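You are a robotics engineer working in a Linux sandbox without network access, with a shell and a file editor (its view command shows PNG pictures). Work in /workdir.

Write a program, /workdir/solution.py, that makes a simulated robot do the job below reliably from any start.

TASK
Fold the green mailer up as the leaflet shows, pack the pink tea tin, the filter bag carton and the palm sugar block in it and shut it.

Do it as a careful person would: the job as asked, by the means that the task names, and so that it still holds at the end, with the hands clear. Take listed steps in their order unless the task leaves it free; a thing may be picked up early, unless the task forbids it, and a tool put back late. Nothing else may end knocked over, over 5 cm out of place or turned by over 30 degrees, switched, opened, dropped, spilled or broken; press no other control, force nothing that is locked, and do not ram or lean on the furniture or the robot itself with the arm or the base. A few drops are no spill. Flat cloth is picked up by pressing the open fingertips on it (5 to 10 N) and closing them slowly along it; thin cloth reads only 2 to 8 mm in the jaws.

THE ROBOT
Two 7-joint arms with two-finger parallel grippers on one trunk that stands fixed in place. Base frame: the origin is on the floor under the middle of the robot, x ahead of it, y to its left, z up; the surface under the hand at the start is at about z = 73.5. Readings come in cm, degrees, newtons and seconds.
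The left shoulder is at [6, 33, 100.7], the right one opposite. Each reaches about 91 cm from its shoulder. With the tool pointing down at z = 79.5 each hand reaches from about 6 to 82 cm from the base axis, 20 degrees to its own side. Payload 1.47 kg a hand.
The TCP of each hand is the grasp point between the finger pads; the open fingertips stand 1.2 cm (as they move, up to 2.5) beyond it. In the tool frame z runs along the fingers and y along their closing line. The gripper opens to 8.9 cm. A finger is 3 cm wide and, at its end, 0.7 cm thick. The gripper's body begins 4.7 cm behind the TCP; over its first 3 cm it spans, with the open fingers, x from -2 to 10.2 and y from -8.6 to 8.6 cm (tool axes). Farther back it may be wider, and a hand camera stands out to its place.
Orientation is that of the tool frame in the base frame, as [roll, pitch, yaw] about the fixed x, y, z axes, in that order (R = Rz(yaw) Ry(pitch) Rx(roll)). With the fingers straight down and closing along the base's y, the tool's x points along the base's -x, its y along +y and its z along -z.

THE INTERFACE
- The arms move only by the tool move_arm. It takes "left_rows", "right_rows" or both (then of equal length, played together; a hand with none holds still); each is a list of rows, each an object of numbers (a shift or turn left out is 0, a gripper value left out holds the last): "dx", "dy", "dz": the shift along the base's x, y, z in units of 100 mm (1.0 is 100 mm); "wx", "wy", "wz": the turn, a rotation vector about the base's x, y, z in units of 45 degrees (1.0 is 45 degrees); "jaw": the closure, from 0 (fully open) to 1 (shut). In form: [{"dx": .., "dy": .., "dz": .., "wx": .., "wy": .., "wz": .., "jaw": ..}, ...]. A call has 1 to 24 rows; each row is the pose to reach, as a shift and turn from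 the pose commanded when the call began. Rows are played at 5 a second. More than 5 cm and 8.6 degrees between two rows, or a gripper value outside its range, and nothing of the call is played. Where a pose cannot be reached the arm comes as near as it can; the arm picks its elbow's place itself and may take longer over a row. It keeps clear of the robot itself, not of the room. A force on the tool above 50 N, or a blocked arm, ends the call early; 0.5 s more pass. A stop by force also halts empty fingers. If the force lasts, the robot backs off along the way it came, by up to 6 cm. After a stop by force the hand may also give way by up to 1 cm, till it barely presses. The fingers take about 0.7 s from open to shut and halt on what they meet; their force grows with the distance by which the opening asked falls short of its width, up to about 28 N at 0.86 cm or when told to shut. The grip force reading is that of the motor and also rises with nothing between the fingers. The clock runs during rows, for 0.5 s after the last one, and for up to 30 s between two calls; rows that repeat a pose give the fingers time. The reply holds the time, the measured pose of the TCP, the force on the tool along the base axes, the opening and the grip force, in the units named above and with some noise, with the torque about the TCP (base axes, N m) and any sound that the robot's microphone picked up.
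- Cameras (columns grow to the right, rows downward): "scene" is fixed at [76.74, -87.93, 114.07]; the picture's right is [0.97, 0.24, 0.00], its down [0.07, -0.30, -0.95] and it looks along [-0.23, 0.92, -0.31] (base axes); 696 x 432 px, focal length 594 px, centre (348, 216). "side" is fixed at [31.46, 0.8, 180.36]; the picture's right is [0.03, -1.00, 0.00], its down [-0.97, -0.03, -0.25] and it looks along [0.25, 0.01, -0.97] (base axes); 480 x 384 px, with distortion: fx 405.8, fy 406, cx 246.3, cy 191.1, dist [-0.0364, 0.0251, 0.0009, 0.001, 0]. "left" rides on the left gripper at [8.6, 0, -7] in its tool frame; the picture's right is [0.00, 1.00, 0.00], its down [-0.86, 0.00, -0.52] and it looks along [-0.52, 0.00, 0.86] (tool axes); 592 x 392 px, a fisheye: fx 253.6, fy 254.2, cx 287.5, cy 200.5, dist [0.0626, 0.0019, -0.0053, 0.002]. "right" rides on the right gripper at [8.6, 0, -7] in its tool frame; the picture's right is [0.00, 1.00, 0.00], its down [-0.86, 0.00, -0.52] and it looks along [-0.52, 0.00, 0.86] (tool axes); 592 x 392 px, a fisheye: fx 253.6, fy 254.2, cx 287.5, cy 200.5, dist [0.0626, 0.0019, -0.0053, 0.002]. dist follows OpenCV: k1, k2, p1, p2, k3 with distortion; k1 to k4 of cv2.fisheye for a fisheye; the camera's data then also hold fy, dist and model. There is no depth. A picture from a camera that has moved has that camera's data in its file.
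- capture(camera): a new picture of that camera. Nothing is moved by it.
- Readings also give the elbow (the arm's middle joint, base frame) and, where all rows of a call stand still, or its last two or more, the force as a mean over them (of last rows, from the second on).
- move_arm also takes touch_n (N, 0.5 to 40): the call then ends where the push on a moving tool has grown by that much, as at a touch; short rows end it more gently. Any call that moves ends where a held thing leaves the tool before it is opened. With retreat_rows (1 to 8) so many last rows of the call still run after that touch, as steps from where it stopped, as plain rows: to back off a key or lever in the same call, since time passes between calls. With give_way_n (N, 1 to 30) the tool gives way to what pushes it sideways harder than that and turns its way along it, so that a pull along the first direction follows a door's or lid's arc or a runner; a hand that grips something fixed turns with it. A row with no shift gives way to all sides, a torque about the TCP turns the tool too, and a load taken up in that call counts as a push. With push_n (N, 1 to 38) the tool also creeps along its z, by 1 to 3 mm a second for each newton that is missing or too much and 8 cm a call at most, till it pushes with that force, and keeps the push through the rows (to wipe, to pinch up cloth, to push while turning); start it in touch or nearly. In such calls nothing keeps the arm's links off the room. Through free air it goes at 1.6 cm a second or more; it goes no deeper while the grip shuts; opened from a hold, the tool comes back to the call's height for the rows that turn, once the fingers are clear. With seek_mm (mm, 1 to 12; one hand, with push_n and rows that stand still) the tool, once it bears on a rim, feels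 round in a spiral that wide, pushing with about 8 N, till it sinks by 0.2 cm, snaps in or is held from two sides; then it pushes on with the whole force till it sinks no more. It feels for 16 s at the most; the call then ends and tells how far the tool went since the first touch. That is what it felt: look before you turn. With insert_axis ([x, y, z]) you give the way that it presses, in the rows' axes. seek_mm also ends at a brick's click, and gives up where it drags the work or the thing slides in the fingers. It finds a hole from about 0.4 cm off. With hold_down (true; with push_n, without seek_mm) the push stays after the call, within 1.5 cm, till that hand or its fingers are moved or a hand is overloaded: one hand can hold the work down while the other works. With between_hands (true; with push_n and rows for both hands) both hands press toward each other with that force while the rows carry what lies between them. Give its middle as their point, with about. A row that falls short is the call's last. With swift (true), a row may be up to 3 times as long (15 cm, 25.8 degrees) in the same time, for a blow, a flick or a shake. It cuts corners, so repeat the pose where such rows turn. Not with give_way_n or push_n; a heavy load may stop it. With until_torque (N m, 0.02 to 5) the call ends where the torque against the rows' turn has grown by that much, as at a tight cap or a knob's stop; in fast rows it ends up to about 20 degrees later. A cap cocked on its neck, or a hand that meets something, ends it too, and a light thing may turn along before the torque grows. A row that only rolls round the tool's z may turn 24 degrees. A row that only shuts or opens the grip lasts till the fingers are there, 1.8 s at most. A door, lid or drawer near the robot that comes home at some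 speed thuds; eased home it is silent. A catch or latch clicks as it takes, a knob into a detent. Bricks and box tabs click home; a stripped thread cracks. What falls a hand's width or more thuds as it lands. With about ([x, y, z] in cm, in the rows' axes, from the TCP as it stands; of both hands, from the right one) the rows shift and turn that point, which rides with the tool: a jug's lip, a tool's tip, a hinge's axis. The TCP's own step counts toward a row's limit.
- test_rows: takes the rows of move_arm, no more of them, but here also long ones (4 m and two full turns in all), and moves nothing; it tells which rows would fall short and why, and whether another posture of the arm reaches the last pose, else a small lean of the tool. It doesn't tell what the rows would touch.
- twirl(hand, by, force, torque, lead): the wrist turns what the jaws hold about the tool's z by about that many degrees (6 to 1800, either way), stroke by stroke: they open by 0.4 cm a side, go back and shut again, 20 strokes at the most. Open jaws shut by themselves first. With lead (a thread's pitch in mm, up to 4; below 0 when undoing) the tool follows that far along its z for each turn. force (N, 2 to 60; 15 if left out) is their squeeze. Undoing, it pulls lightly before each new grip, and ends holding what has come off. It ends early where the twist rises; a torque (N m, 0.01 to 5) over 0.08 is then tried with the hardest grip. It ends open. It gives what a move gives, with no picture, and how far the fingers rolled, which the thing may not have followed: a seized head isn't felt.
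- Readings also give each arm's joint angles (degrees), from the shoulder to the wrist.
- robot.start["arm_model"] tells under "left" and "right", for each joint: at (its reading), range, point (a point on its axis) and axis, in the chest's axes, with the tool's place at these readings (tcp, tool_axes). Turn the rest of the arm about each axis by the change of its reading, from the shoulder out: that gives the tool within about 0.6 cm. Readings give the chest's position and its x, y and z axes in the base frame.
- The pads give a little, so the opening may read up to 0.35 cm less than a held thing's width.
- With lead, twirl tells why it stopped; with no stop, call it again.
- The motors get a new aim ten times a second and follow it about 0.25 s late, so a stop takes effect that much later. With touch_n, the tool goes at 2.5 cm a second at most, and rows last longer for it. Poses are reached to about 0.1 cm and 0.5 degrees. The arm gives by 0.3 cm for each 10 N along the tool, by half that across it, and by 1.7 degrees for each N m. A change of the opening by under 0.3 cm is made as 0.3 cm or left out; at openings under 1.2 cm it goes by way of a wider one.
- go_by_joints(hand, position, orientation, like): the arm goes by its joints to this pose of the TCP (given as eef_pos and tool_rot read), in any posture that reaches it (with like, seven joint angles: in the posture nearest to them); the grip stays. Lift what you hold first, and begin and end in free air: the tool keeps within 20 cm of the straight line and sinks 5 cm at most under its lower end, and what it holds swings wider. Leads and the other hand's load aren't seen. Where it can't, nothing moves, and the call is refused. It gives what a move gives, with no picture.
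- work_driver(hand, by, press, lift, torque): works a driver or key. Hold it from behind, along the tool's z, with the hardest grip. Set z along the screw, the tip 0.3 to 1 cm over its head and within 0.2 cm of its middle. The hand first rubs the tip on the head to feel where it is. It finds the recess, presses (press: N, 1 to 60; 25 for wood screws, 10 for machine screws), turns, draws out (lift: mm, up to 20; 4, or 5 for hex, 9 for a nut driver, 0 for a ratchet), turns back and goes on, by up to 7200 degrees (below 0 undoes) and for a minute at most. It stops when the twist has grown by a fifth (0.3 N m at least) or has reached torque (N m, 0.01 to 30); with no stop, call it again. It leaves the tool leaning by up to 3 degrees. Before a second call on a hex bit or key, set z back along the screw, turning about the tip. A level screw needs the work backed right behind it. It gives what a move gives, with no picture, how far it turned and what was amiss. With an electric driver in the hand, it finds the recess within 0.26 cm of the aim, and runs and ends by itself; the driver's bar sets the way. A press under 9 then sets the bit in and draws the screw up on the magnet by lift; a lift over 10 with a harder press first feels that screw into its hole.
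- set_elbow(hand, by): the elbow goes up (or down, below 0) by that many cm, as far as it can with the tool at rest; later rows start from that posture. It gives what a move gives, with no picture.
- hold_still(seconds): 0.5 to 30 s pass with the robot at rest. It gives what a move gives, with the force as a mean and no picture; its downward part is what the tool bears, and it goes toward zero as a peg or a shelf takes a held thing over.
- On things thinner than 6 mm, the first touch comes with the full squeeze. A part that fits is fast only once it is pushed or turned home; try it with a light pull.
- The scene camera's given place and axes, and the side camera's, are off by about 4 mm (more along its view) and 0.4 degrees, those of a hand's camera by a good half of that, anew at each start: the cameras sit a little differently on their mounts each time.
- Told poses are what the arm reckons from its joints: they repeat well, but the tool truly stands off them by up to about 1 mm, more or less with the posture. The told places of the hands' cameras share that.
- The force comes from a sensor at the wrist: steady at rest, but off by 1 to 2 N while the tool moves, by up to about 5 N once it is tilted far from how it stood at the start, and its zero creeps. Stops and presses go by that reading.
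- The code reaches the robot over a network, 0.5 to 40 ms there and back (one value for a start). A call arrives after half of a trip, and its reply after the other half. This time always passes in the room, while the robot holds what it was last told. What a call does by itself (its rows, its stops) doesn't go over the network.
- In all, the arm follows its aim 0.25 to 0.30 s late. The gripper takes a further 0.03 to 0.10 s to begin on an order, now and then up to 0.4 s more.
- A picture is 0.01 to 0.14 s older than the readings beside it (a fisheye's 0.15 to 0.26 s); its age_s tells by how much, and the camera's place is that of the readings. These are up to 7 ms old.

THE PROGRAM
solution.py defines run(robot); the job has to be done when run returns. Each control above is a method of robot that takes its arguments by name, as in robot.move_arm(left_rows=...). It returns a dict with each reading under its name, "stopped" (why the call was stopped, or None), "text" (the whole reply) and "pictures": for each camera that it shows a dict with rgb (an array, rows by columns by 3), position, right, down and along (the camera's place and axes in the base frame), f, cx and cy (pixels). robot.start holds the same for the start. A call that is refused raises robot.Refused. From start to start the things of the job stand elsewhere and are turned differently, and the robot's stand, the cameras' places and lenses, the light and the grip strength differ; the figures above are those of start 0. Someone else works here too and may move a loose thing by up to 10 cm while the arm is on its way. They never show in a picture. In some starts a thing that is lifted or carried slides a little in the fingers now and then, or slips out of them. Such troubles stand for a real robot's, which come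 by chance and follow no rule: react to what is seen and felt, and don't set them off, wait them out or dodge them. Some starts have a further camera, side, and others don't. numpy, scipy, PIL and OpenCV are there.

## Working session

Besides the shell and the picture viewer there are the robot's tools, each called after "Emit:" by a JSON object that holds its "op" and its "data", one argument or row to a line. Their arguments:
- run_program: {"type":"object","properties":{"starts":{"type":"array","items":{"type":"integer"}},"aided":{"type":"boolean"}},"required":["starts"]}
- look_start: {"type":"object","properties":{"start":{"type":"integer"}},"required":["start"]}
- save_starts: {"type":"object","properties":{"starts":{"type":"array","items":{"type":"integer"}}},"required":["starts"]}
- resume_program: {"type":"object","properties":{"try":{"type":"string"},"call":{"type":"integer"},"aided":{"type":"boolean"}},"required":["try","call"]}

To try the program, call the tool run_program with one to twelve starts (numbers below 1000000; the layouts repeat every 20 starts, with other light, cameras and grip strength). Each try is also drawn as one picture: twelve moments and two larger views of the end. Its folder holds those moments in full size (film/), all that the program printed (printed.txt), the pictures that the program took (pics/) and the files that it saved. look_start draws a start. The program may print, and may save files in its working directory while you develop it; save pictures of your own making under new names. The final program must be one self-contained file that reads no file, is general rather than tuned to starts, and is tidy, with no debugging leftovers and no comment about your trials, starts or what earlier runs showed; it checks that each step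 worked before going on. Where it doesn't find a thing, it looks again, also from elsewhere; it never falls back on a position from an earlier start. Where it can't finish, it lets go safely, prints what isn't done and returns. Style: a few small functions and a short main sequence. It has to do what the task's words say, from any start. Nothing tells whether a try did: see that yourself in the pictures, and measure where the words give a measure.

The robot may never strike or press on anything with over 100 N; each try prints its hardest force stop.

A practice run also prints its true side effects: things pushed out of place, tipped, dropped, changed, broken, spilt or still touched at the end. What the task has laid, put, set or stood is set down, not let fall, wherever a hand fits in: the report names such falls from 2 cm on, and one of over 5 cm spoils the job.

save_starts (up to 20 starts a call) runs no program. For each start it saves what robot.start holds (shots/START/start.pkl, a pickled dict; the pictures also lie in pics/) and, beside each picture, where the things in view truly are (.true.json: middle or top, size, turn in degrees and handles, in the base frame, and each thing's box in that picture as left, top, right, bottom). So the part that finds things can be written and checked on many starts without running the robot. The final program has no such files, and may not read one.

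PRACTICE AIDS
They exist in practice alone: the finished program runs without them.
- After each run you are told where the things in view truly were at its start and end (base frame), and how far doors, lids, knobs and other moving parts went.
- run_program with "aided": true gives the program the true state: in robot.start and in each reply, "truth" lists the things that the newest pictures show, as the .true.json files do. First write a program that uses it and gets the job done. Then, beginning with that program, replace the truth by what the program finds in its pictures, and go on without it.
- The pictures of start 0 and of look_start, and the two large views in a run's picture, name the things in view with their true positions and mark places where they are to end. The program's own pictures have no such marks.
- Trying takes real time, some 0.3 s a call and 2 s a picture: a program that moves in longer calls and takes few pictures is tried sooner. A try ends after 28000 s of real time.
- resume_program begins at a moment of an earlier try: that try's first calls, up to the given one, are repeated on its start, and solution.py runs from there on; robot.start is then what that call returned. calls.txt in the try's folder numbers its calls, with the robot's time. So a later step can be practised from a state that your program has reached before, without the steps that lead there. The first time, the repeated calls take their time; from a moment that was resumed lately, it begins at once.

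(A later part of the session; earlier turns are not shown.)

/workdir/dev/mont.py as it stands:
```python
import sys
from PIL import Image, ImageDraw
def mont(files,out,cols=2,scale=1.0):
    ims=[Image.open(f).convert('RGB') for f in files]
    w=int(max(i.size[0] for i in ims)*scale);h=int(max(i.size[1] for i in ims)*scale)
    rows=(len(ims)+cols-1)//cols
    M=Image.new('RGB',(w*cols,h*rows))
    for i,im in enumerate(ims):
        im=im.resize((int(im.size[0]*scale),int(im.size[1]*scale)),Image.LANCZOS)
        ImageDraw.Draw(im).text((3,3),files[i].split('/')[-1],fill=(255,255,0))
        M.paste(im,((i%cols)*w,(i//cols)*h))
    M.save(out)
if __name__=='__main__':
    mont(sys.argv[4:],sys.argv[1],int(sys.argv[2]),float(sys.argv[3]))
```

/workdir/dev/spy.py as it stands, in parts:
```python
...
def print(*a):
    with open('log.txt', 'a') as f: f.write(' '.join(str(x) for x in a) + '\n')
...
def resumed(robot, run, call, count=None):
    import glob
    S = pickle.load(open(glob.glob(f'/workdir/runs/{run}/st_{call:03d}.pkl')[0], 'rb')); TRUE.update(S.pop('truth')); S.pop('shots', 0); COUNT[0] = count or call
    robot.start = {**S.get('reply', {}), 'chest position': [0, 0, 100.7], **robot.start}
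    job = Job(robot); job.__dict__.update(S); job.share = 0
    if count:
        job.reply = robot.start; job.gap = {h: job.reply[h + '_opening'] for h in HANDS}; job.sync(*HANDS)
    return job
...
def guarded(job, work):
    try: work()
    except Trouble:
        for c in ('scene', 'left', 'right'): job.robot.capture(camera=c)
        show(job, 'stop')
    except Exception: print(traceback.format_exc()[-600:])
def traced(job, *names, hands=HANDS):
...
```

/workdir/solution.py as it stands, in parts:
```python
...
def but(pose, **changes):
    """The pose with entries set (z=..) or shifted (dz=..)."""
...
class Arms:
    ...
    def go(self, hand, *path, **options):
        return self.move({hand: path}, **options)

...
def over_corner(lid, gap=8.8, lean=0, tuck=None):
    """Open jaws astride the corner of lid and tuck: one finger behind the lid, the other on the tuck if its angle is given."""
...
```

```bash
cd /workdir && cat src/f_pack.py; cat dev/spy.py dev/pv.py dev/t_shut.py; python3 dev/pv.py 3 1 106_start129:647,648,649
```

```text
# ---------------------------------------------------------------- packing

OVER_WALL = 11.5


def in_mailer(job, found):
    """A good's place and yaw in the mailer's frame."""
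    return np.r_[turned(found[:2] - job.frame[:2], -job.frame[2]), found[2] - job.frame[2]]


def is_inside(job, found):
    return (np.abs(in_mailer(job, found)[:2]) < [8.5, 5.8]).all()


def look_in_box(job, good):
    """The place of a good within the walls and how far it is askew, looked for from several places; or None."""
    for u, z in ((2, CARD), (-3, CARD), (2, CARD + 2), (7, CARD)):
        job.rise('right')
        job.enter('right', u, 4, -90, z=27)
        job.locate(*HANDS)
        found = find_good(job.views[1], job.mounts, good, job.frame, 7, heights=(z,))
        if found is not None and is_inside(job, found):
            place = in_mailer(job, found)
            return place[:2], wrap(2 * (place[2] - 90 * good['across'])) / 2


def look_down(job, spot):
    """A view from straight over a spot of the table."""
    job.rise('right')
    job.enter('right', *to_frame(np.r_[spot[0], spot[1] + 8, 0, -90, 0, 0, 0], job.frame)[[0, 1, 3]])
    return job.view('right')


def seek(job, good):
    """The frame of a good outside the mailer, as seen from over the board or the rest of the table; or None."""
    board, box = job.room['middle'], job.frame[:2]
    for spot in (board, job.room['spare'], (board + box) / 2, board + [12, -8], box - [10, 10]):
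        found = find_good(look_down(job, spot - [0, 5]), job.mounts, good, spot, 24)
        if found is not None and not is_inside(job, found):
            return found


def lay_flat(job, good):
    """Looks between the mailer and the board for a good that has landed on an edge, and tips it over."""
    (long, wide, thick), colour = good['size'], list(good['looks'])[-1]
    spots = np.linspace(job.frame[:2] - [0, 14], job.room['middle'] - [0, 8], 5)
    stand_ready(job, aside=12)
    for spot in spots:
        view = look_down(job, spot)
        for size in ((long, thick, wide), (wide, thick, long)):
            found = find_good(view, job.mounts, dict(size=size, looks={colour: size}), spot, 12, heights=(0, BOARD), least=1.2)
            if found is not None:
                frame = grasp_frame(job, found, 1)
                side = np.sign(turned(job.room['spare'] - frame[:2], -frame[2])[0])
                start, end = (job.within(frame, np.array([side * u, 0, size[2] - 1, -90, 0, 0, 0])) for u in (-3.5, 1.5))
                job.enter('right', *start[[0, 1, 3]], z=22)
                job.go('right', but(start, dz=3))
                if job.go('right', start, step=0.5, touch_n=4):
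                    job.go('right', end, but(end, dz=3), step=0.5)
                return


def grasp_frame(job, found, across):
    """The good's frame with u along the jaws, the way round that suits the wrist and keeps the camera off the lid."""
    def cost(frame):
        camera = to_frame(to_base(np.array([0, -10, 0, 0, 0, 0, 0]), frame), job.frame)
        roll = wrap(frame[2] - 90 - bearing(frame[:2] - job.shoulder['right']))
        return 500 * (abs(roll) > 150) + 300 * (np.linalg.norm(camera[:2] - [12, 6]) < 9) - roll
    return min((np.r_[found[:2], found[2] + 90 * across + turn, found[3]] for turn in (0, 180)), key=cost)


def pick(job, name, found, across):
    """Grips a good by its ends (0) or sides (1) and lifts it a little.

    Returns the grip as a pose in the good's frame, or None if there is no room for the fingers.
    """
    good, frame = GOODS[name], grasp_frame(job, found, across)
    width = good['size'][across]
    grip = np.array([0, 0, 0.7, -90, 0, 0, min(width + 2.6, OPEN)])
    job.rise('right')
    job.enter('right', *job.within(frame, but(grip, v=5))[[0, 1, 3]], z=22)
    for pose in (but(grip, v=5, z=13), but(grip, v=0.5, z=5)):
        job.go('right', *[job.reachable('right', job.within(frame, pose))] * 2)
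        found = find_good(job.view('right'), job.mounts, good, frame, 4, least=1.1)
        if found is not None:
            frame = np.r_[found[:2], frame[2] + wrap(2 * (found[2] + 90 * across - frame[2])) / 2, found[3]]
        elif pose[2] > 10:
            raise Trouble(f'the {name} has been moved')
    job.go('right', job.within(frame, but(grip, z=3)))
    if not job.go('right', job.within(frame, grip), step=1, touch_n=6):
        job.go('right', but(job.aim('right'), dz=0.6))
    if to_frame(job.aims['right'], frame)[2] > 1.7:
        return None
    if abs(job.grip('right') - width) > 0.5:
        raise Trouble(f'the {name} is not gripped well')
    job.carried, grip = job.gap['right'], to_frame(job.aims['right'], frame)
    job.go('right', but(job.aim('right'), dz=1), but(job.aim('right'), z=6), step=2)
    return grip


def holds_good(job):
    return 0 < job.carried < job.reply['right_opening'] + 0.6


def lower(job, pose):
    """Lowers the held good by touch, pressing it level at the end; returns how far above the pose it came to rest."""
    if job.go('right', but(pose, dz=3.4), step=0.5, touch_n=6):
        job.go('right', but(pose, dz=-1.2), step=0.2, touch_n=10)
    return job.at('right')[2] - pose[2]


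def release(job):
    job.carried, free = 0, but(job.at('right'), dz=0.1, dgap=0.8)
    job.go('right', free, free, but(free, dz=5))


def lay_aside(job):
    """Sets the held good down on the free spot of the table."""
    spot, here = job.room['spare'], job.aim('right')
    pose = to_frame(np.r_[spot, TABLE + 0.3, bearing(spot - job.shoulder['right']) - 90, 0, 0, here[6]], job.frame)
    way_out = [but(here, z=OVER_WALL), but(here, z=OVER_WALL, u=22)] if here[0] < 18 else [but(here, z=6)]
    job.go('right', *way_out, but(pose, z=6), step=3)
    lower(job, pose)
    release(job)


def put(job, name, grip):
    """Carries the good over the side wall and sets it down in its place."""
    good = GOODS[name]
    down = but(grip, du=good['slot'][0], dv=good['slot'][1], dz=CARD)
    for path in ([but(job.aim('right'), u=28, v=-3), but(down, u=28, v=-3, z=6), but(down, u=20, v=-3, z=OVER_WALL)],
                 [but(down, v=-1, z=OVER_WALL), but(down, z=8)]):
        job.go('right', *path, step=3)
        job.confirm(*HANDS)
        if not holds_good(job):
            raise Trouble(f'the {name} has slipped from the fingers')
    job.go('right', but(down, z=6.5), step=1)
    if lower(job, down) > 3.3:
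        raise Trouble(f'something is in the way of the {name}')
    release(job)


def push(job, good, place, goal):
    """Pushes a good in the mailer to the left with the closed fingers; returns whether there was room for them beside it."""
    start, end = (np.array([u + good['size'][good['across']] / 2 + 0.95, np.clip(place[1], -3.3, 0.5), 1.45, -90, 0, 0, 0]) for u in (place[0] + 1, goal[0]))
    job.go('right', job.reachable('right', but(start, z=24)), but(start, z=5))
    free = job.go('right', start, step=0.5, touch_n=4)
    if free:
        job.go('right', end, end, but(end, du=0.3, z=2.3), step=0.5)
    job.go('right', but(job.aim('right'), z=9))
    return free


def drag(job, good, place, goal, turn):
    """Presses on top of a good in the mailer and slides it from its place toward a goal, as far as the hand has room."""
    low, high, turn = np.array([-5, -3.3]), np.array([5, 0.5]), np.clip(turn, -40, 40)
    offset = np.clip(0, low - np.minimum(place, goal), high - np.maximum(place, goal))
    first = np.clip(place + offset, low, high)
    last = np.clip(goal + turned(first - place, turn), low, high)
    start = np.r_[first, CARD + good['size'][2], -90 - turn / 2, -1.6 * min(first[0], last[0], 0), 0, 0]
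    job.go('right', job.reachable('right', but(start, z=24)), but(start, z=6))
    job.go('right', but(start, dz=-0.6), step=0.3, touch_n=4)
    start = job.aim('right')
    end = but(start, u=last[0], v=last[1], dheading=turn)
    job.go('right', start, start, end, end, step=0.3, turn=3, push_n=6)
    job.go('right', but(job.aim('right'), dz=1), but(job.aim('right'), z=9), step=2)


def settle(job, good, low, high):
    """Slides a good until it lies square, with its middle between two points; returns whether it is seen in the mailer."""
    for _ in range(4):
        seen = look_in_box(job, good)
        if seen is None:
            return False
        (place, skew), goal = seen, np.clip(seen[0], low, high)
        if np.abs(goal - place).max() + abs(skew) / 20 < 0.4:
            break
        if not (goal[0] + 1.2 < place[0] < 0 and push(job, good, place, goal)):
            drag(job, good, place, goal, -skew)
    return True


def stand_ready(job, aside=0):
    """Slides the mailer to where the right hand reaches into it, or aside of that, and has the left camera watch it."""
    place = side_place(job)
    slide(job, np.r_[place[0], min(place[1], max(65 - place[0], job.room['board'] + 12)) + aside, place[2:]])
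    stand_by(job, (-18, -2, 180), (2, 4, -90))
    job.go('left', [-17, -2, 24, 180, -20, 0, OPEN])


def fetch(job, name, found):
    """Picks a good up for packing. One that lies too close to the mailer or to another good is only moved to a free spot."""
    across, close = GOODS[name]['across'], np.linalg.norm(found[:2] - job.frame[:2]) < 20
    if close:
        stand_ready(job, aside=12)
    grip = pick(job, name, found, across)
    if grip is not None and not close:
        return grip
    if grip is not None or pick(job, name, found, 1 - across) is not None:
        lay_aside(job)
    raise Trouble(f'the {name} lay too close to something')


def pack(job, name):
    """Packs a good, unless it has already fallen into the mailer, and slides it out of the next one's way."""
    good = GOODS[name]
    stand_ready(job)
    found = seek(job, good)
    if found is not None:
        put(job, name, fetch(job, name, found))
    if not settle(job, good, *good['home']):
        lay_flat(job, good)
        raise Trouble(f'the {name} is not seen in the mailer')


def make_room(job):
    """Slides the goods clear of where the lid's wings and tuck come down."""
    stand_ready(job)
    for good in GOODS.values():
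        half = np.roll(good['size'][:2], good['across']) / 2
        settle(job, good, [-7.2, -4.7] + half, [7.2, 5.9] - half)




# ---- development overlay
import builtins, traceback, pickle
def print(*a):
    with open('log.txt', 'a') as f: f.write(' '.join(str(x) for x in a) + '\n')
TRUE = {}; FRESH = set(); COUNT = [0]
NAMES = {'front': 'front wall', 'back': 'back wall', 'lid': 'lid', 'tuck': 'tuck flap'}
for _h in HANDS:
    for _a, _b in (('front ear', 'front ear'), ('back ear', 'back ear'), ('wing', 'lid wing'), ('outer', 'outer wall'), ('top', 'wall top'), ('inner', 'inner wall')): NAMES[f'{_h} {_a}'] = f'{_h} {_b}'
def _ab(k): return k if ' ' not in k else ''.join(w[0] for w in k.split()).upper()
_vinit = View.__init__
def _vi(s, *a): _vinit(s, *a); s.args = a
View.__init__ = _vi
_call = Arms.call
def call(s, name, **kw):
    r = _call(s, name, **kw); COUNT[0] += 1
    for t in r.get('truth') or []:
        TRUE[t['name'].replace('green mailer ', '')] = t; FRESH.add(t['name'].replace('green mailer ', ''))
    for l in r['text'].split('\n'):
        if not l.startswith(('left_', 'right_', 'time', 'chest', 'taken', 'stops so far')) and 'joints allow' not in l and 'as much as was asked' not in l and 'touch' not in l and 'out of reach' not in l and 'passed its limit' not in l and ('left the tool' not in l or s.carried):
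            print('   !', COUNT[0], name, l[:170])
    for h in HANDS:
        if np.linalg.norm(r[h + '_force']) > 38: print(f"   f {COUNT[0]} {h[0]} [{_f(s.at(h)[:3])}] F[{_f(s.force(h), 0)}] M[{_f(r[h + '_moment'], 1)}] o{r[h + '_opening']}")
    return r
Arms.call = call
def _f(v, n=2): return ','.join(f'{x:.{n}f}' for x in v)
def versus(s):
    m = TRUE.get('green mailer'); o = ''
    if m and 'green mailer' in FRESH: o = f"err[{_f(turned(s.frame[:2] - m['centre'][:2], -s.frame[2]))} {wrap(s.frame[2] - m['yaw']):.1f}]" + (f" tilt{m['tilt']}" if m['tilt'] else '')
    for k, n in NAMES.items():
        t = TRUE[n]['now'] if n in FRESH else None; e = s.seen.get(k, 0)
        if k in getattr(s, 'tell', ()) or (t is not None and abs(t - e) > 5): o += f" {_ab(k)}={e:.0f}/{t}"
    return o
_locate = Job.locate
def locate(s, *hands, **kw):
    FRESH.clear(); s.tell = kw.get('unsure', ()); who = traceback.extract_stack()[-2].name
    try: return _locate(s, *hands, **kw)
    finally:
        print(f"#{COUNT[0]} {s.reply['time']:.0f}s {who} [{_f(s.frame[:3], 1)}] q{s.share:.2f} {versus(s)}")
        save(s)
def save(s):
    pickle.dump({**{k: v for k, v in s.__dict__.items() if k not in ('robot', 'views') and not callable(v)}, 'shots': [v.args for v in s.views], 'reply': {k: v for k, v in s.reply.items() if k != 'pictures'}, 'truth': TRUE}, open(f'st_{COUNT[0]:03d}.pkl', 'wb'))
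Job.locate = locate
def show(s, tag, hands=HANDS):
    print(f"#{COUNT[0]} {s.reply['time']:.0f}s {tag}", *[f"{h[0].upper()}[{_f(s.at(h)[:3])}] F[{_f(s.force(h), 1)}]" for h in hands])
_init = Trouble.__init__
def _tinit(s, *a):
    _init(s, *a); print('   TROUBLE', COUNT[0], a[0].replace('a move fell short: ', '').replace('approached as far as the arm can', '')[:95], '<', *[f'{f.name}:{f.lineno}' for f in traceback.extract_stack()[-5:-1][::-1] if f.name not in ('move', 'go', 'work', 'locate', 'attempt', 'run')])
Trouble.__init__ = _tinit
_find_good, _match_good, SCORES = find_good, match_good, []
def match_good(*a):
    r = _match_good(*a); SCORES.append(r[0]); return r
def find_good(view, state, good, around, reach, **kw):
    SCORES.clear(); f = _find_good(view, state, good, around, reach, **kw); k = len(kw.get('heights', (0, 0, 0))); q = _f([max(SCORES[i:i + k]) for i in range(0, len(SCORES), k)]); n = [k for k in GOODS if sorted(GOODS[k]['size']) == sorted(good['size'])][0]; t = TRUE.get(n)
    print(f'#{COUNT[0]} good', n[:6], q, 'none' if f is None else _f(np.r_[f[:2] - t['centre'][:2], wrap(2 * (f[2] - t['yaw'])) / 2, f[3] - t['foot_top_z'][0]], 1) if t else 'seen', t and (t['centre'], t['tilt']))
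    return f
def resumed(robot, run, call, count=None):
    import glob
    S = pickle.load(open(glob.glob(f'/workdir/runs/{run}/st_{call:03d}.pkl')[0], 'rb')); TRUE.update(S.pop('truth')); S.pop('shots', 0); COUNT[0] = count or call
    robot.start = {**S.get('reply', {}), 'chest position': [0, 0, 100.7], **robot.start}
    job = Job(robot); job.__dict__.update(S); job.share = 0
    if count:
        job.reply = robot.start; job.gap = {h: job.reply[h + '_opening'] for h in HANDS}; job.sync(*HANDS)
    return job
def folds(job, tag, *names):
    FRESH.clear()
    for c in ('scene', 'left'): job.call('capture', camera=c)
    print('  ', tag, *[f"{_ab(k)}={TRUE[NAMES[k]]['now']}" for k in names if NAMES[k] in FRESH])
def guarded(job, work):
    try: work()
    except Trouble:
        for c in ('scene', 'left', 'right'): job.robot.capture(camera=c)
        show(job, 'stop')
    except Exception: print(traceback.format_exc()[-600:])
def traced(job, *names, hands=HANDS):
    _move = Arms.move
    def move(s, *a, **k):
        r = _move(s, *a, **k)
        keep = s.reply['text']; FRESH.clear()
        for c in ('scene', 'left', 'right'): s.call('capture', camera=c)
        s.reply['text'] = keep
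        print(f"#{COUNT[0]} {s.reply['time']:.0f}s L{traceback.extract_stack()[-3].lineno}", *[f"{h[0].upper()}[{_f(s.at(h)[:3])}] F[{_f(s.force(h), 0)}] o{s.reply[h + '_opening']:.1f}" for h in hands], *[f"{_ab(k)}={TRUE[NAMES[k]]['now']}" for k in names if NAMES[k] in FRESH])
        return r
    Arms.move = move
def goods_line(stale=False):
    m = TRUE['green mailer']
    return ' '.join(f"{n[:2]}[{_f(turned(np.subtract(TRUE[n]['centre'][:2], m['centre'][:2]), -m['yaw']), 1)} {wrap(2 * (TRUE[n]['yaw'] - m['yaw'] - 90 * GOODS[n]['across'])) / 2:.0f} z{TRUE[n]['foot_top_z'][0] - 73.5:.1f}-{TRUE[n]['foot_top_z'][1] - 73.5:.1f}]" for n in GOODS if (n in FRESH or stale and n in TRUE) and abs(TRUE[n]['centre'][1] - m['centre'][1]) < 20) + f" box{m['centre'][:2]},{m['yaw']}"
def traced_goods(job):
    _move = Arms.move
    def move(s, *a, **k):
        r = _move(s, *a, **k)
        keep = s.reply['text']; FRESH.clear()
        for c in ('left', 'right'): s.call('capture', camera=c)
        s.reply['text'] = keep
        print(f"#{COUNT[0]} {s.reply['time']:.0f}s {traceback.extract_stack()[-3].name}", f"R[{_f(s.at('right')[:3])}] F[{_f(s.force('right'), 0)}] o{s.reply['right_opening']:.1f}", goods_line())
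        return r
    Arms.move = move
"""python3 dev/pv.py COLS SCALE RUN:CALL .. : montage of the pictures of capture calls -> /tmp/m.png"""
import sys,glob
sys.path.insert(0,'/workdir/dev')
from mont import mont
def picture_of(d,c):
    caps=[int(l.split()[0]) for l in open(f'/workdir/runs/{d}/calls.txt') if 'capture' in l]
    fs=sorted(glob.glob(f'/workdir/runs/{d}/pics/*.png'),key=lambda f:int(f.split('/')[-1].split('_')[0]))
    fs=[f for f in fs if not f.split('/')[-1].startswith('000')]
    return fs[caps.index(c)-len(caps)]
if __name__=='__main__':
    fs=[]
    for a in sys.argv[3:]:
        d,cs=a.split(':'); fs+=[picture_of(d,int(c)) for c in cs.split(',')]
    mont(fs,'/tmp/m.png',int(sys.argv[1]),float(sys.argv[2]))
_fit = fit
LASTSHARE = [0]
def fit(views, colour, *a, **k):
    r = _fit(views, colour, *a, **k)
    if colour == 'card': LASTSHARE[0] = r[1]
    return r
Job.share = property(lambda s: LASTSHARE[0], lambda s, v: None)
_shut = shut
def shut(job):
    _move = Arms.move
    def move(s, *a, **k):
        r = _move(s, *a, **k)
        keep = s.reply['text']; FRESH.clear()
        for c in ('scene', 'left'): s.call('capture', camera=c)
        s.reply['text'] = keep; m = TRUE['green mailer']
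        print(f"  T#{COUNT[0]} {s.reply['time']:.0f}s", *[f"{h[0].upper()}[{_f(s.at(h)[:3])}] F[{_f(s.force(h), 0)}]" for h in HANDS], *[f"{_ab(k)}={TRUE[NAMES[k]]['now']}" for k in ('lid', 'tuck', 'left wing', 'right wing') if NAMES[k] in FRESH], f"err[{_f(turned(s.frame[:2] - m['centre'][:2], -s.frame[2]))} {wrap(s.frame[2] - m['yaw']):.1f}]")
        return r
    Arms.move = move
    try: _shut(job)
    finally: Arms.move = _move
shut.__name__ = 'shut'
```

View /tmp/m.png

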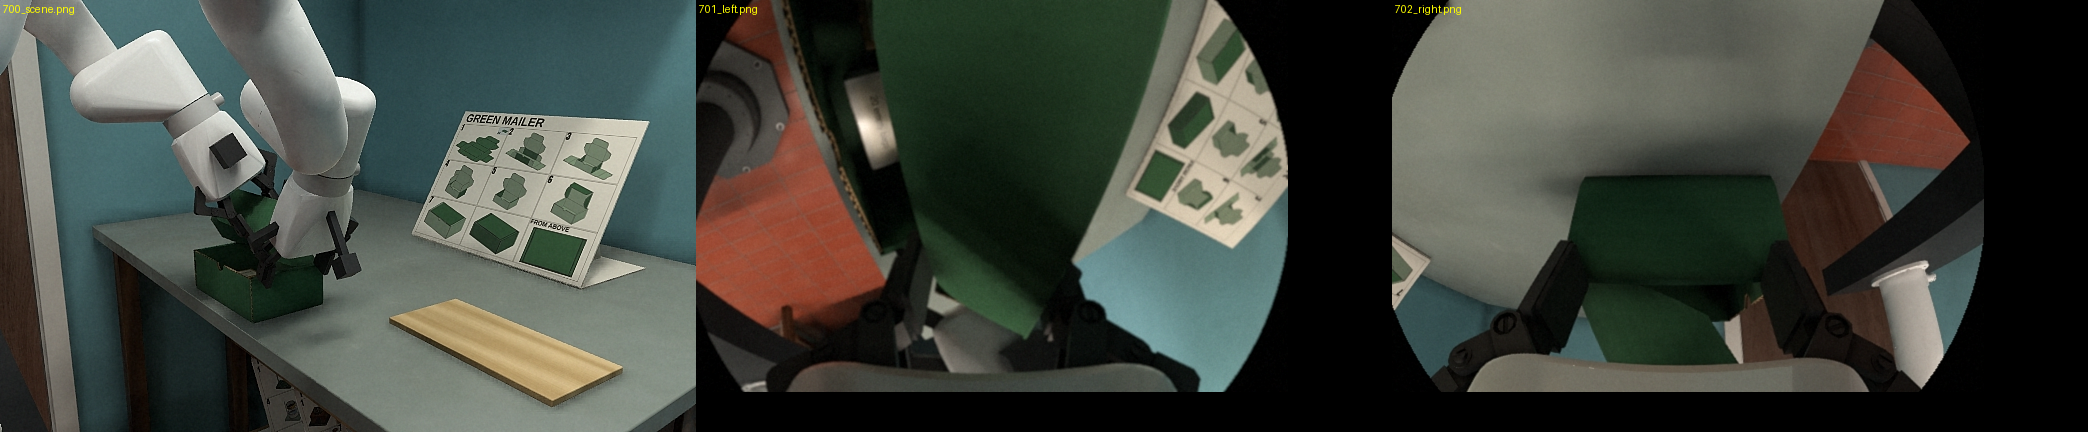

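```bash
cd /workdir && sed -n 632,660p runs/106_start129/calls.txt | cut -c1-200; grep -nE "^#6[2-5][0-9]|TROUBLE 6[3-5]" runs/106_start129/log.txt | cut -c1-200
```

```text
632 1024.0 s move_arm
633 1025.2 s go_by_joints
634 1027.2 s go_by_joints
635 1027.2 s capture
636 1027.2 s capture
637 1029.5 s move_arm
638 1029.5 s capture
639 1029.6 s capture
640 1031.1 s move_arm
641 1032.2 s move_arm
642 1032.2 s capture
643 1032.3 s capture
644 1037.2 s move_arm
645 1039.6 s move_arm
646 1041.2 s move_arm
647 1041.2 s capture
648 1041.2 s capture
649 1041.3 s capture
650 1042.7 s move_arm
651 1045.3 s move_arm
652 1046.3 s move_arm
653 1048.7 s move_arm
654 1050.3 s go_by_joints
655 1051.6 s go_by_joints
656 1051.6 s capture
657 1051.7 s capture
658 1053.9 s go_by_joints
659 1055.4 s go_by_joints
660 1055.4 s capture
158:#621 1002s steady [50.7,14.1,-89.9] q0.85 err[-0.17,-0.21 0.1]
159:#628 1019s check_fold [50.7,14.1,-90.0] q0.92 err[-0.17,-0.16 -0.0] LW=88/None
162:#636 1027s stand_by [50.8,14.1,-89.0] q0.86 err[-0.25,-0.07 1.0] lid=-4/-3.8
163:#639 1030s confirm [50.9,13.9,-90.2] q0.86 err[-0.03,-0.02 -0.2]
164:#643 1032s shut [50.9,14.1,-89.5] q0.82 err[-0.19,0.01 0.5]
165:   TROUBLE 646 the tuck does not go in < shut:1217
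167:#649 1041s stop L[4.31,-0.75,12.25] F[3.0,6.5,6.1] R[10.14,-0.02,6.02] F[0.3,-3.8,17.9]
169:#657 1052s overview [55.9,26.8,-90.0] q0.90 err[-0.39,0.11 -1.0] lid=10/8.6 tuck=61/71.3
```

```bash
cd /workdir && cat dev/mk2.sh dev/t_r114.py dev/f2.py; cat > dev/t_r129.py <<'E'
def run(robot):
    job = resumed(robot, '106_start129', 643)
    traced(job, 'lid', 'tuck', 'left wing', 'right wing', 'front', 'back')
    def work():
        first = min(-4 - 10, 45)
        arc = [over_corner(lid, lean=np.interp(lid, [0, 45], [-10, 0])) for lid in np.linspace(first, 53, 14)]
        job.go('left', but(arc[0], z=25), *arc)
        job.go('left', *[over_corner(53, tuck=tuck) for tuck in (65, 77, 89, 101, 112, 123, 123, 123)])
        for lid in (56, 59, 62, 65, 68):
            job.go('left', over_corner(lid, tuck=123))
        job.go('left', over_corner(68, 6, 15), over_corner(72, 7))
        for lid in (78, 84, 88, 92):
            job.go('left', over_corner(lid, 7))
    guarded(job, work)
E
dev/mk2.sh dev/spy.py dev/f2.py dev/f3.py dev/t_r129.py; python3 -c "
import sys; sys.path.insert(0,'.')
from solution import *
import builtins
for l in (53,56,59,62,65,68): builtins.print(l, over_corner(l,tuck=123).round(2))
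"
```

```text
#!/bin/bash
cd /workdir; cat src/[a-z]_*.py "$@" > solution.py; python3 -m py_compile solution.py; date +%T
_latch = latch_side
def latch_side(job, hand):
    folds(job, 'pre-latch', 'back', *[f'{hand} {n}' for n in ('front ear', 'back ear', 'outer', 'top', 'inner')])
    _latch(job, hand)
def run(robot):
    job = resumed(robot, '094_start114', 201, count=216)
    job.folds.update({'left front ear': 88, 'left back ear': 88}); job.unsure = ['left outer']; job.holder = 'right'
    back_off(job); overview(job, 0, job.unsure)
    attempt(job, close_side, 'left')
    folds(job, 'END', *NAMES)
TRIES = 2
_attempt = attempt
def attempt(job, step, *d):
    job.share = getattr(job, 'share', 0)
    try: r = _attempt(job, step, *d)
    except Exception: print('CRASH', traceback.format_exc()[-900:]); return False
    if step is survey: print('room', {k: np.round(v, 1).tolist() for k, v in job.room.items()})
    if step is calibrate: print('cal', round(job.share, 2), versus(job))
    if step is fold_wing and d[0] == 'left': folds(job, 'wings', 'tuck', 'lid', 'left wing', 'right wing')
    if step in (pack, make_room) and r: print('  goods', goods_line(True))
    if step is shut or not r: folds(job, 'END', *NAMES)
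    job.views = job.views if COUNT[0] else []
    save(job); print(f"step {step.__name__} {' '.join(d)} {r} #{COUNT[0]}")
    return r
_back_off = back_off
def back_off(job):
    for c in ('scene', 'left', 'right'): job.call('capture', camera=c)
    show(job, 'stop'); _back_off(job)
_drag, _push = drag, push
def drag(job, good, place, goal, turn):
    print('   drag', _f(place, 1), '>', _f(goal, 1), round(turn), '|', goods_line(True)); _drag(job, good, place, goal, turn)
def push(job, good, place, goal):
    print('   push', _f(place, 1), '>', _f(goal, 1), '|', goods_line(True)); return _push(job, good, place, goal)
23:44:47
53 [  4.5   -2.26  11.38 176.73 -15.46 -23.92   3.13]
56 [  4.5   -2.51  10.94 176.31 -15.58 -26.85   3.13]
59 [  4.5   -2.73  10.49 175.89 -15.72 -29.77   3.13]
62 [  4.5   -2.93  10.03 175.46 -15.87 -32.69   3.13]
65 [  4.5   -3.11   9.56 175.03 -16.04 -35.62   3.13]
68 [  4.5   -3.26   9.08 174.59 -16.23 -38.53   3.13]
```

Emit:
{"op": "resume_program", "data": {
  "try": "106_start129",
  "call": 643,
  "aided": true
}}

```text
start 129: the program ran to its end; ended at 1041 s after 12 calls; force stops 1, the hardest at 50 N; side effects: mailer lid is still touched; mailer flap is still touched; picture: runs/107_start129/film.png
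truly, at the start (base frame, cm): green mailer middle [58.9, 20.8, 73.6], turned -62.0 degrees; pink tea tin middle [66.2, -11.4, 75.4], turned -179.0 degrees; green mailer inside top [59.2, 21.0, 73.8], turned -62.0 degrees; filter bag carton middle [65.8, -20.3, 75.3], turned 172.0 degrees; palm sugar block middle [65.4, -29.3, 75.3], turned -180.0 degrees; green mailer front wall middle [50.9, 16.5, 73.6], turned to 0.0 degrees (shut 90.0, open 0.0); green mailer left front ear middle [45.5, 26.7, 73.6], turned to -0.0 degrees (shut 90.0, open 0.0); green mailer right front ear middle [56.6, 6.3, 73.6], turned to -0.0 degrees (shut 90.0, open 0.0); green mailer left outer wall middle [52.9, 31.8, 73.6], turned to -0.0 degrees (shut 90.0, open 0.0); green mailer left wall top middle [51.3, 34.8, 73.6], turned to 0.0 degrees (shut 90.0, open 0.0); green mailer right outer wall middle [64.8, 9.8, 73.6], turned to -0.0 degrees (shut 90.0, open 0.0); order board middle [65.8, -20.3, 73.9], turned 177.0 degrees; green mailer left inner wall middle [49.6, 37.8, 73.6], turned to 0.0 degrees (shut 90.0, open 0.0); green mailer right wall top middle [66.5, 6.7, 73.6], turned to 0.0 degrees (shut 90.0, open 0.0); green mailer back wall middle [66.8, 25.1, 73.6], turned to -0.0 degrees (shut 90.0, open 0.0); green mailer left back ear middle [61.2, 35.2, 73.6], turned to 0.0 degrees (shut 90.0, open 0.0)
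truly, at the end (base frame, cm): green mailer middle [49.9, 14.5, 73.6], turned -90.0 degrees; pink tea tin middle [53.0, 13.5, 74.8], turned -89.0 degrees; green mailer inside top [50.3, 14.5, 73.8], turned -90.0 degrees; filter bag carton middle [47.9, 13.1, 74.7], turned -89.0 degrees; palm sugar block middle [50.1, 20.1, 74.7], turned 0.0 degrees; green mailer right wall top middle [49.9, 5.5, 80.0], turned to 85.4 degrees (shut 90.0, open 0.0); green mailer tuck flap middle [48.4, 14.5, 87.3], turned to 119.4 degrees (shut 90.0, open 0.0); green mailer right lid wing middle [50.7, 6.3, 83.7], turned to 89.8 degrees (shut 90.0, open 0.0); green mailer right outer wall middle [49.9, 5.2, 76.8], turned to 89.6 degrees (shut 90.0, open 0.0); green mailer right inner wall middle [49.9, 5.9, 76.9], turned to 94.0 degrees (shut 90.0, open 0.0); green mailer right back ear middle [53.1, 5.5, 76.6], turned to 89.7 degrees (shut 90.0, open 0.0); green mailer right front ear middle [46.6, 5.5, 76.7], turned to 89.6 degrees (shut 90.0, open 0.0); green mailer lid middle [52.7, 14.5, 84.9], turned to 29.8 degrees (shut 90.0, open 0.0); green mailer front wall middle [44.0, 14.5, 76.8], turned to 89.8 degrees (shut 90.0, open 0.0); green mailer back wall middle [55.8, 14.5, 76.8], turned to 91.2 degrees (shut 90.0, open 0.0); green mailer left lid wing middle [50.7, 22.7, 83.7], turned to 89.7 degrees (shut 90.0, open 0.0)
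truly, parts that move: green mailer front wall turns from 90 (shut) to 0 (open) degrees: 0 at the start, 0 to 150.5 on the way, 89.8 at the end; green mailer left front ear turns from 90 (shut) to 0 (open) degrees: -0 at the start, -42.2 to 148.4 on the way, 89.5 at the end; green mailer right front ear turns from 90 (shut) to 0 (open) degrees: -0 at the start, -42.2 to 154.2 on the way, 89.6 at the end; green mailer left outer wall turns from 90 (shut) to 0 (open) degrees: -0 at the start, -0.4 to 90.4 on the way, 89.6 at the end; green mailer left wall top turns from 90 (shut) to 0 (open) degrees: 0 at the start, -0.5 to 97.8 on the way, 92.8 at the end; green mailer right outer wall turns from 90 (shut) to 0 (open) degrees: -0 at the start, -0 to 90.4 on the way, 89.6 at the end; green mailer left inner wall turns from 90 (shut) to 0 (open) degrees: 0 at the start, 0 to 109.4 on the way, 86.5 at the end; green mailer right wall top turns from 90 (shut) to 0 (open) degrees: 0 at the start, 0 to 98 on the way, 85.4 at the end
```

```bash
cd /workdir && cat runs/107_start129/log.txt | cut -c1-220; tail -13 runs/107_start129/calls.txt; ls runs/107_start129/pics | tail -12
```

```text
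#647 1037s L1409 L[4.44,-5.09,12.14] F[0,2,2] o8.9 R[10.25,0.05,6.09] F[2,-3,17] o9.0 lid=48.9 tuck=60.5 LW=89.7 RW=89.8 front=89.8 back=91.2
#651 1039s L1410 L[4.32,-1.67,11.78] F[2,10,2] o5.8 R[10.16,-0.00,6.01] F[0,-4,17] o9.0 lid=33.7 tuck=110.2 LW=89.7 RW=89.8 front=89.8 back=91.2
   TROUBLE 652 stopped in row 1 (right hand): the force on the tool passed its limit at 50 N (the readings are <
#652 1040s stop L[3.94,-1.62,12.01] F[3.3,1.4,6.0] R[10.14,0.03,6.02] F[-1.1,0.8,0.9]
643 1032.3 s capture
644 1037.0 s move_arm
645 1037.0 s capture
646 1037.0 s capture
647 1037.1 s capture
648 1039.4 s move_arm
649 1039.4 s capture
650 1039.4 s capture
651 1039.5 s capture
652 1040.5 s move_arm
653 1040.5 s capture
654 1040.5 s capture
655 1040.6 s capture
706_scene.json
706_scene.png
707_left.json
707_left.png
708_right.json
708_right.png
710_scene.json
710_scene.png
711_left.json
711_left.png
712_right.json
712_right.png
```

```bash
cd /workdir && grep -l "T#" runs/*/log.txt | tail -12; for f in $(grep -l "T#" runs/*/log.txt | tail -4); do echo $f; grep "T#" $f | sed -n 4,9p | cut -c1-190; done; python3 - <<'E'
import sys; sys.path.insert(0,'dev')
from mont import mont
import glob
d='runs/107_start129/pics/'
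fs=sorted(glob.glob(d+'*.png'))[-9:]
print(fs)
mont(fs,'/tmp/m.png',3,1)
E
```

```text
runs/090_start103/log.txt
runs/090_start105/log.txt
runs/090_start103/log.txt
  T#393 640s L[-11.92,1.79,27.97] F[-1,0,0] R[10.03,0.10,6.04] F[0,-3,15] lid=-3.8 tuck=61.2 LW=91.3 RW=86.0 err[0.18,-0.07 -0.3]
  T#398 645s L[4.55,-5.28,11.96] F[-1,1,3] R[10.16,-0.02,6.01] F[2,-4,18] lid=51.0 tuck=61.2 LW=91.3 RW=88.9 err[0.05,0.02 -0.0]
  T#401 647s L[4.53,-2.92,11.26] F[-0,-3,4] R[10.16,-0.01,6.00] F[2,-3,17] lid=56.7 tuck=109.9 LW=91.3 RW=88.9 err[0.05,0.02 -0.0]
  T#404 649s L[4.57,-5.49,9.84] F[0,2,3] R[10.17,0.03,5.97] F[2,-4,18] lid=68.7 tuck=103.6 LW=91.3 RW=89.0 err[0.15,-0.08 -0.0]
  T#407 652s L[4.53,-5.99,6.75] F[-1,1,2] R[10.16,0.04,5.96] F[2,-4,18] lid=91.0 tuck=88.6 RW=89.1 err[0.15,-0.08 -0.0]
  T#411 660s L[4.53,-6.06,14.71] F[-1,0,0] R[10.16,0.06,5.96] F[1,-3,17] lid=91.0 tuck=88.6 RW=89.1 err[0.15,-0.08 -0.0]
runs/090_start105/log.txt
  T#389 618s L[-12.09,1.79,28.00] F[0,-0,0] R[10.19,-0.01,6.05] F[2,-4,16] lid=-3.7 tuck=60.6 LW=88.8 RW=87.3 err[-0.01,0.13 -0.6]
  T#394 623s L[4.52,-5.37,11.91] F[-0,1,3] R[10.25,-0.01,6.00] F[4,-5,19] lid=51.5 tuck=60.8 LW=88.8 RW=88.9 err[0.01,0.11 -0.3]
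  T#397 625s L[4.48,-2.93,11.24] F[1,-4,4] R[10.21,0.10,6.00] F[2,-3,17] lid=58.0 tuck=107.6 LW=88.8 RW=88.9 err[0.01,0.01 -0.3]
  T#400 628s L[4.50,-5.51,9.76] F[0,1,1] R[10.14,0.20,5.98] F[2,-3,18] lid=70.8 tuck=102.5 LW=88.8 RW=89.0 err[0.11,-0.28 0.7]
  T#403 631s L[4.52,-6.00,6.82] F[-0,0,2] R[10.14,0.20,5.97] F[2,-2,18] lid=90.8 tuck=88.8 RW=89.1 err[0.11,-0.28 0.7]
  T#407 639s L[4.48,-5.96,14.80] F[-0,-0,0] R[10.13,0.21,5.97] F[2,-2,18] lid=90.8 tuck=88.8 RW=89.1 err[0.11,-0.28 0.7]
['runs/107_start129/pics/702_scene.png', 'runs/107_start129/pics/703_left.png', 'runs/107_start129/pics/704_right.png', 'runs/107_start129/pics/706_scene.png', 'runs/107_start129/pics/707_left.png', 'runs/107_start129/pics/708_right.png', 'runs/107_start129/pics/710_scene.png', 'runs/107_start129/pics/711_left.png', 'runs/107_start129/pics/712_right.png']
```

View /tmp/m.png

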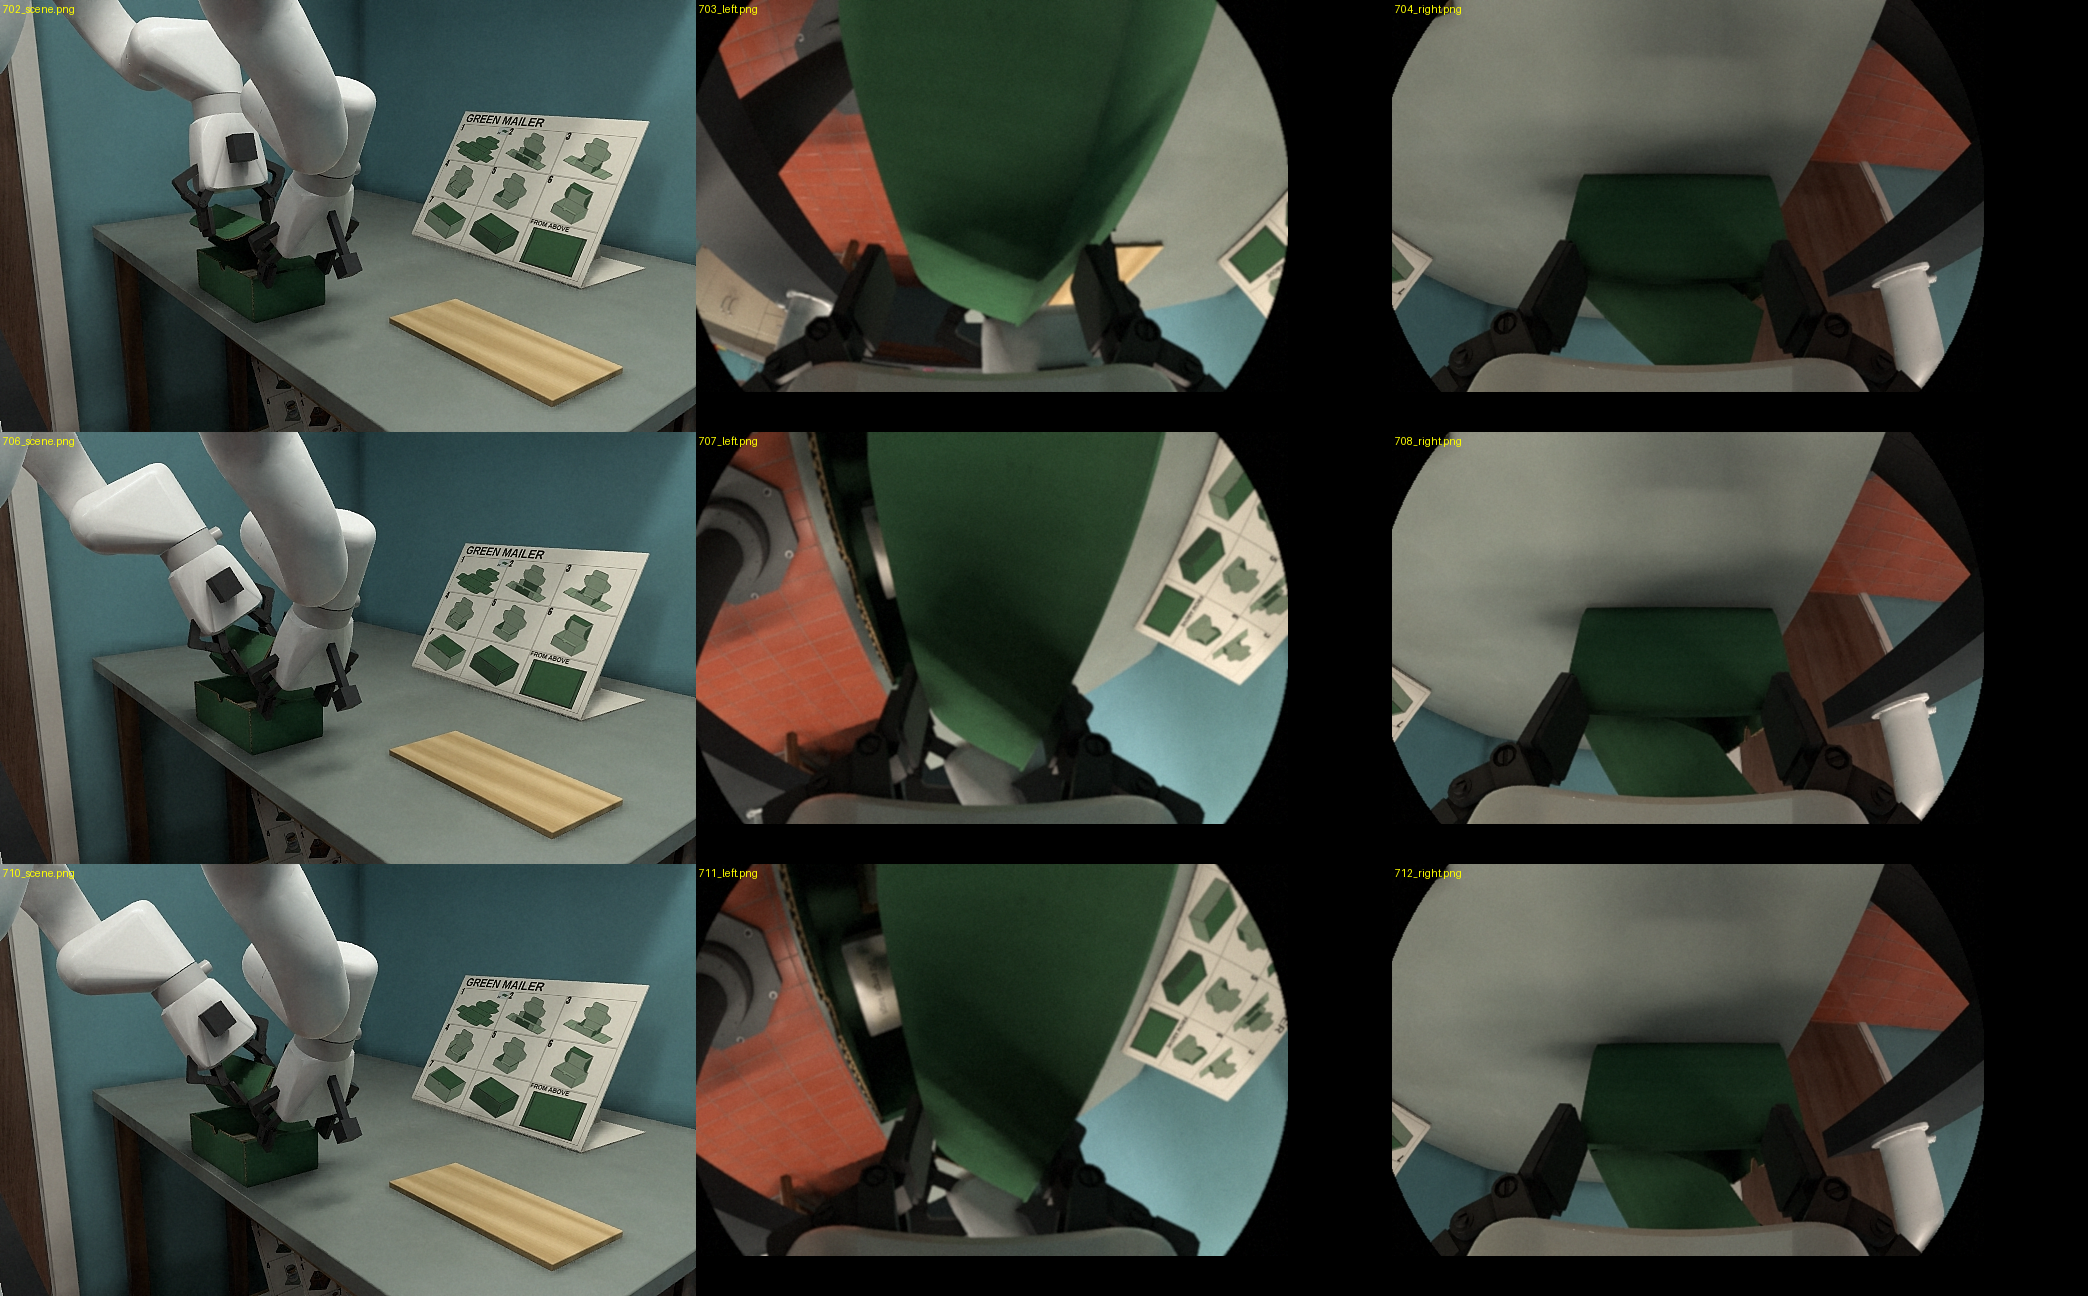

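```bash
cd /workdir && diff /tmp/src_088/g_lid.py src/g_lid.py; diff /tmp/src_094/g_lid.py src/g_lid.py; grep -n "over_corner(" /tmp/solution_089.py | cut -c1-170
```

```text
23c23,24
<     job.folds.update(tuck=61, lid=-7)
---
>     job.folds['lid'] = -7
>     check_flap(job, 'tuck', 61)
38c39,40
<     job.folds[f'{hand} wing'] = 88
---
>     job.work(hand, [22, -5, 26, 0, 0, 0, 0])
>     check_flap(job, f'{hand} wing', 88)
60c62
<     arc = [over_corner(lid, lean=np.interp(lid, [0, 45], [-10, 0])) for lid in np.linspace(first, 55, 14)]
---
>     arc = [over_corner(lid, lean=np.interp(lid, [0, 45], [-10, 0])) for lid in np.linspace(first, 53, 14)]
62,63c64,67
<     job.go('left', *[over_corner(55, tuck=tuck) for tuck in (65, 75, 85, 95, 104, 112)])
<     job.go('left', *[over_corner(lid, tuck=112) for lid in (58, 61, 64, 68)], over_corner(68, 6, 15), over_corner(72, 7))
---
>     job.go('left', *[over_corner(53, tuck=tuck) for tuck in (65, 77, 89, 101, 112, 123, 123, 123)])
>     if not job.go('left', *[over_corner(lid, tuck=123) for lid in (56, 59, 62, 65, 68)], touch_n=8):
>         raise Trouble('the tuck does not go in')
>     job.go('left', over_corner(68, 6, 15), over_corner(72, 7))
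24c24
<     check_flaps(job, {'tuck': 61}, held=True)
---
>     check_flap(job, 'tuck', 61)
40c40
<     check_flaps(job, {f'{hand} wing': 88}, held=True)
---
>     check_flap(job, f'{hand} wing', 88)
1165:def over_corner(lid, gap=8.8, lean=0, tuck=None):
1183:    arc = [over_corner(lid, lean=np.interp(lid, [0, 45], [-10, 0])) for lid in np.linspace(first, 55, 14)]
1185:    job.go('left', *[over_corner(55, tuck=tuck) for tuck in (65, 75, 85, 95, 104, 112)])
1186:    job.go('left', *[over_corner(lid, tuck=112) for lid in (58, 61, 64, 68)], over_corner(68, 6, 15), over_corner(72, 7))
1187:    job.go('left', *[over_corner(lid, 7) for lid in (75, 78, 81, 84, 86, 88, 90, 91, 92)])
```

```bash
cd /workdir && for d in runs/09[0-9]_* runs/10[0-6]_*; do l=$(grep " END " $d/log.txt 2>/dev/null | tail -1); [ -n "$l" ] && echo "$(basename $d) $(echo $l | grep -oE '(front|back|lid|tuck|LO|LT|LI|RO|RT|RI)=[0-9.-]+' | tr '\n' ' ')"; done | cut -c1-170; grep -h "pre-latch" runs/106_start130/log.txt runs/106_start129/log.txt runs/*_start119/log.txt
```

```text
090_start103 lid=91.0 LO=89.6 LT=92.4 LI=86.9 RO=89.6 RT=92.4 RI=86.9 
090_start105 lid=90.8 LO=89.6 LT=92.3 LI=87.1 RO=89.6 RT=92.4 RI=87.0 
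094_start112 front=88.3 back=82.5 lid=-0.5 tuck=0.4 LO=0.1 LI=-0.4 
094_start113 lid=90.8 LO=89.6 LT=92.1 LI=87.3 RO=89.6 RT=92.4 RI=87.0 
094_start114 front=88.0 lid=-0.1 tuck=0.5 LO=11.7 LT=39.2 LI=67.0 
094_start115 lid=91.3 LO=89.6 LT=92.7 LI=86.6 RO=89.6 RT=91.1 RI=88.2 
094_start116 front=88.4 back=76.9 lid=-0.2 tuck=0.7 LT=41.4 LI=65.1 
094_start117 lid=90.8 LO=89.6 LT=92.1 LI=87.3 RO=89.6 RT=91.7 RI=87.7 
094_start118 lid=-1.5 tuck=0.6 LO=89.6 LT=92.9 LI=86.4 RT=90.8 
094_start119 lid=89.9 LO=89.6 LT=82.5 LI=96.8 RO=89.6 RT=90.6 RI=88.8 
100_start112 lid=90.0 LO=89.6 LT=92.5 LI=86.8 RO=89.6 RT=89.1 RI=90.2 
100_start114 lid=90.8 LO=89.6 LT=92.1 LI=87.2 RO=89.6 RT=92.5 RI=86.9 
100_start116 lid=90.6 LO=89.6 LT=92.1 LI=87.2 RO=89.6 RT=89.7 RI=89.6 
100_start118 lid=90.7 LO=89.6 LT=92.4 LI=87.0 RO=89.6 RT=91.2 RI=88.1 
100_start119 lid=90.3 LO=89.6 LT=92.7 LI=86.6 RO=89.6 RT=89.9 RI=89.4 
100_start91 lid=90.4 LO=89.6 LT=92.9 LI=86.4 RO=89.6 RT=90.1 RI=89.3 
103_start114 front=89.0 lid=-0.3 tuck=0.7 LO=51.7 LT=31.8 LI=78.3 
104_start114 front=89.9 LO=89.6 LT=93.5 LI=85.9 RO=89.6 RT=87.5 RI=91.9 
105_start114 front=88.0 lid=-0.2 tuck=0.6 LO=51.7 LT=40.1 LI=68.4 
106_start120 lid=91.0 LO=89.6 LT=91.9 LI=87.4 RO=89.6 RT=92.9 RI=86.5 
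106_start121 lid=91.2 LO=89.6 LT=92.8 LI=86.5 RO=89.6 RT=93.4 RI=86.0 
106_start122 lid=90.0 LO=89.6 LT=93.1 LI=86.3 RO=89.6 RT=89.8 RI=89.6 
106_start123 lid=90.3 LO=89.6 LT=92.1 LI=87.2 RO=89.6 RT=91.3 RI=88.0 
106_start125 lid=90.8 LO=89.6 LT=92.7 LI=86.6 RO=89.6 RT=92.3 RI=87.0 
106_start126 lid=90.6 LO=89.6 LT=92.6 LI=86.7 RO=89.6 RT=91.5 RI=87.8 
106_start129 lid=78.2 LO=89.6 LT=91.2 LI=88.2 RO=89.6 RT=85.4 RI=93.9 
106_start130 lid=90.8 LO=89.6 LT=81.4 LI=97.9 RO=89.6 RT=92.2 RI=87.2 
```

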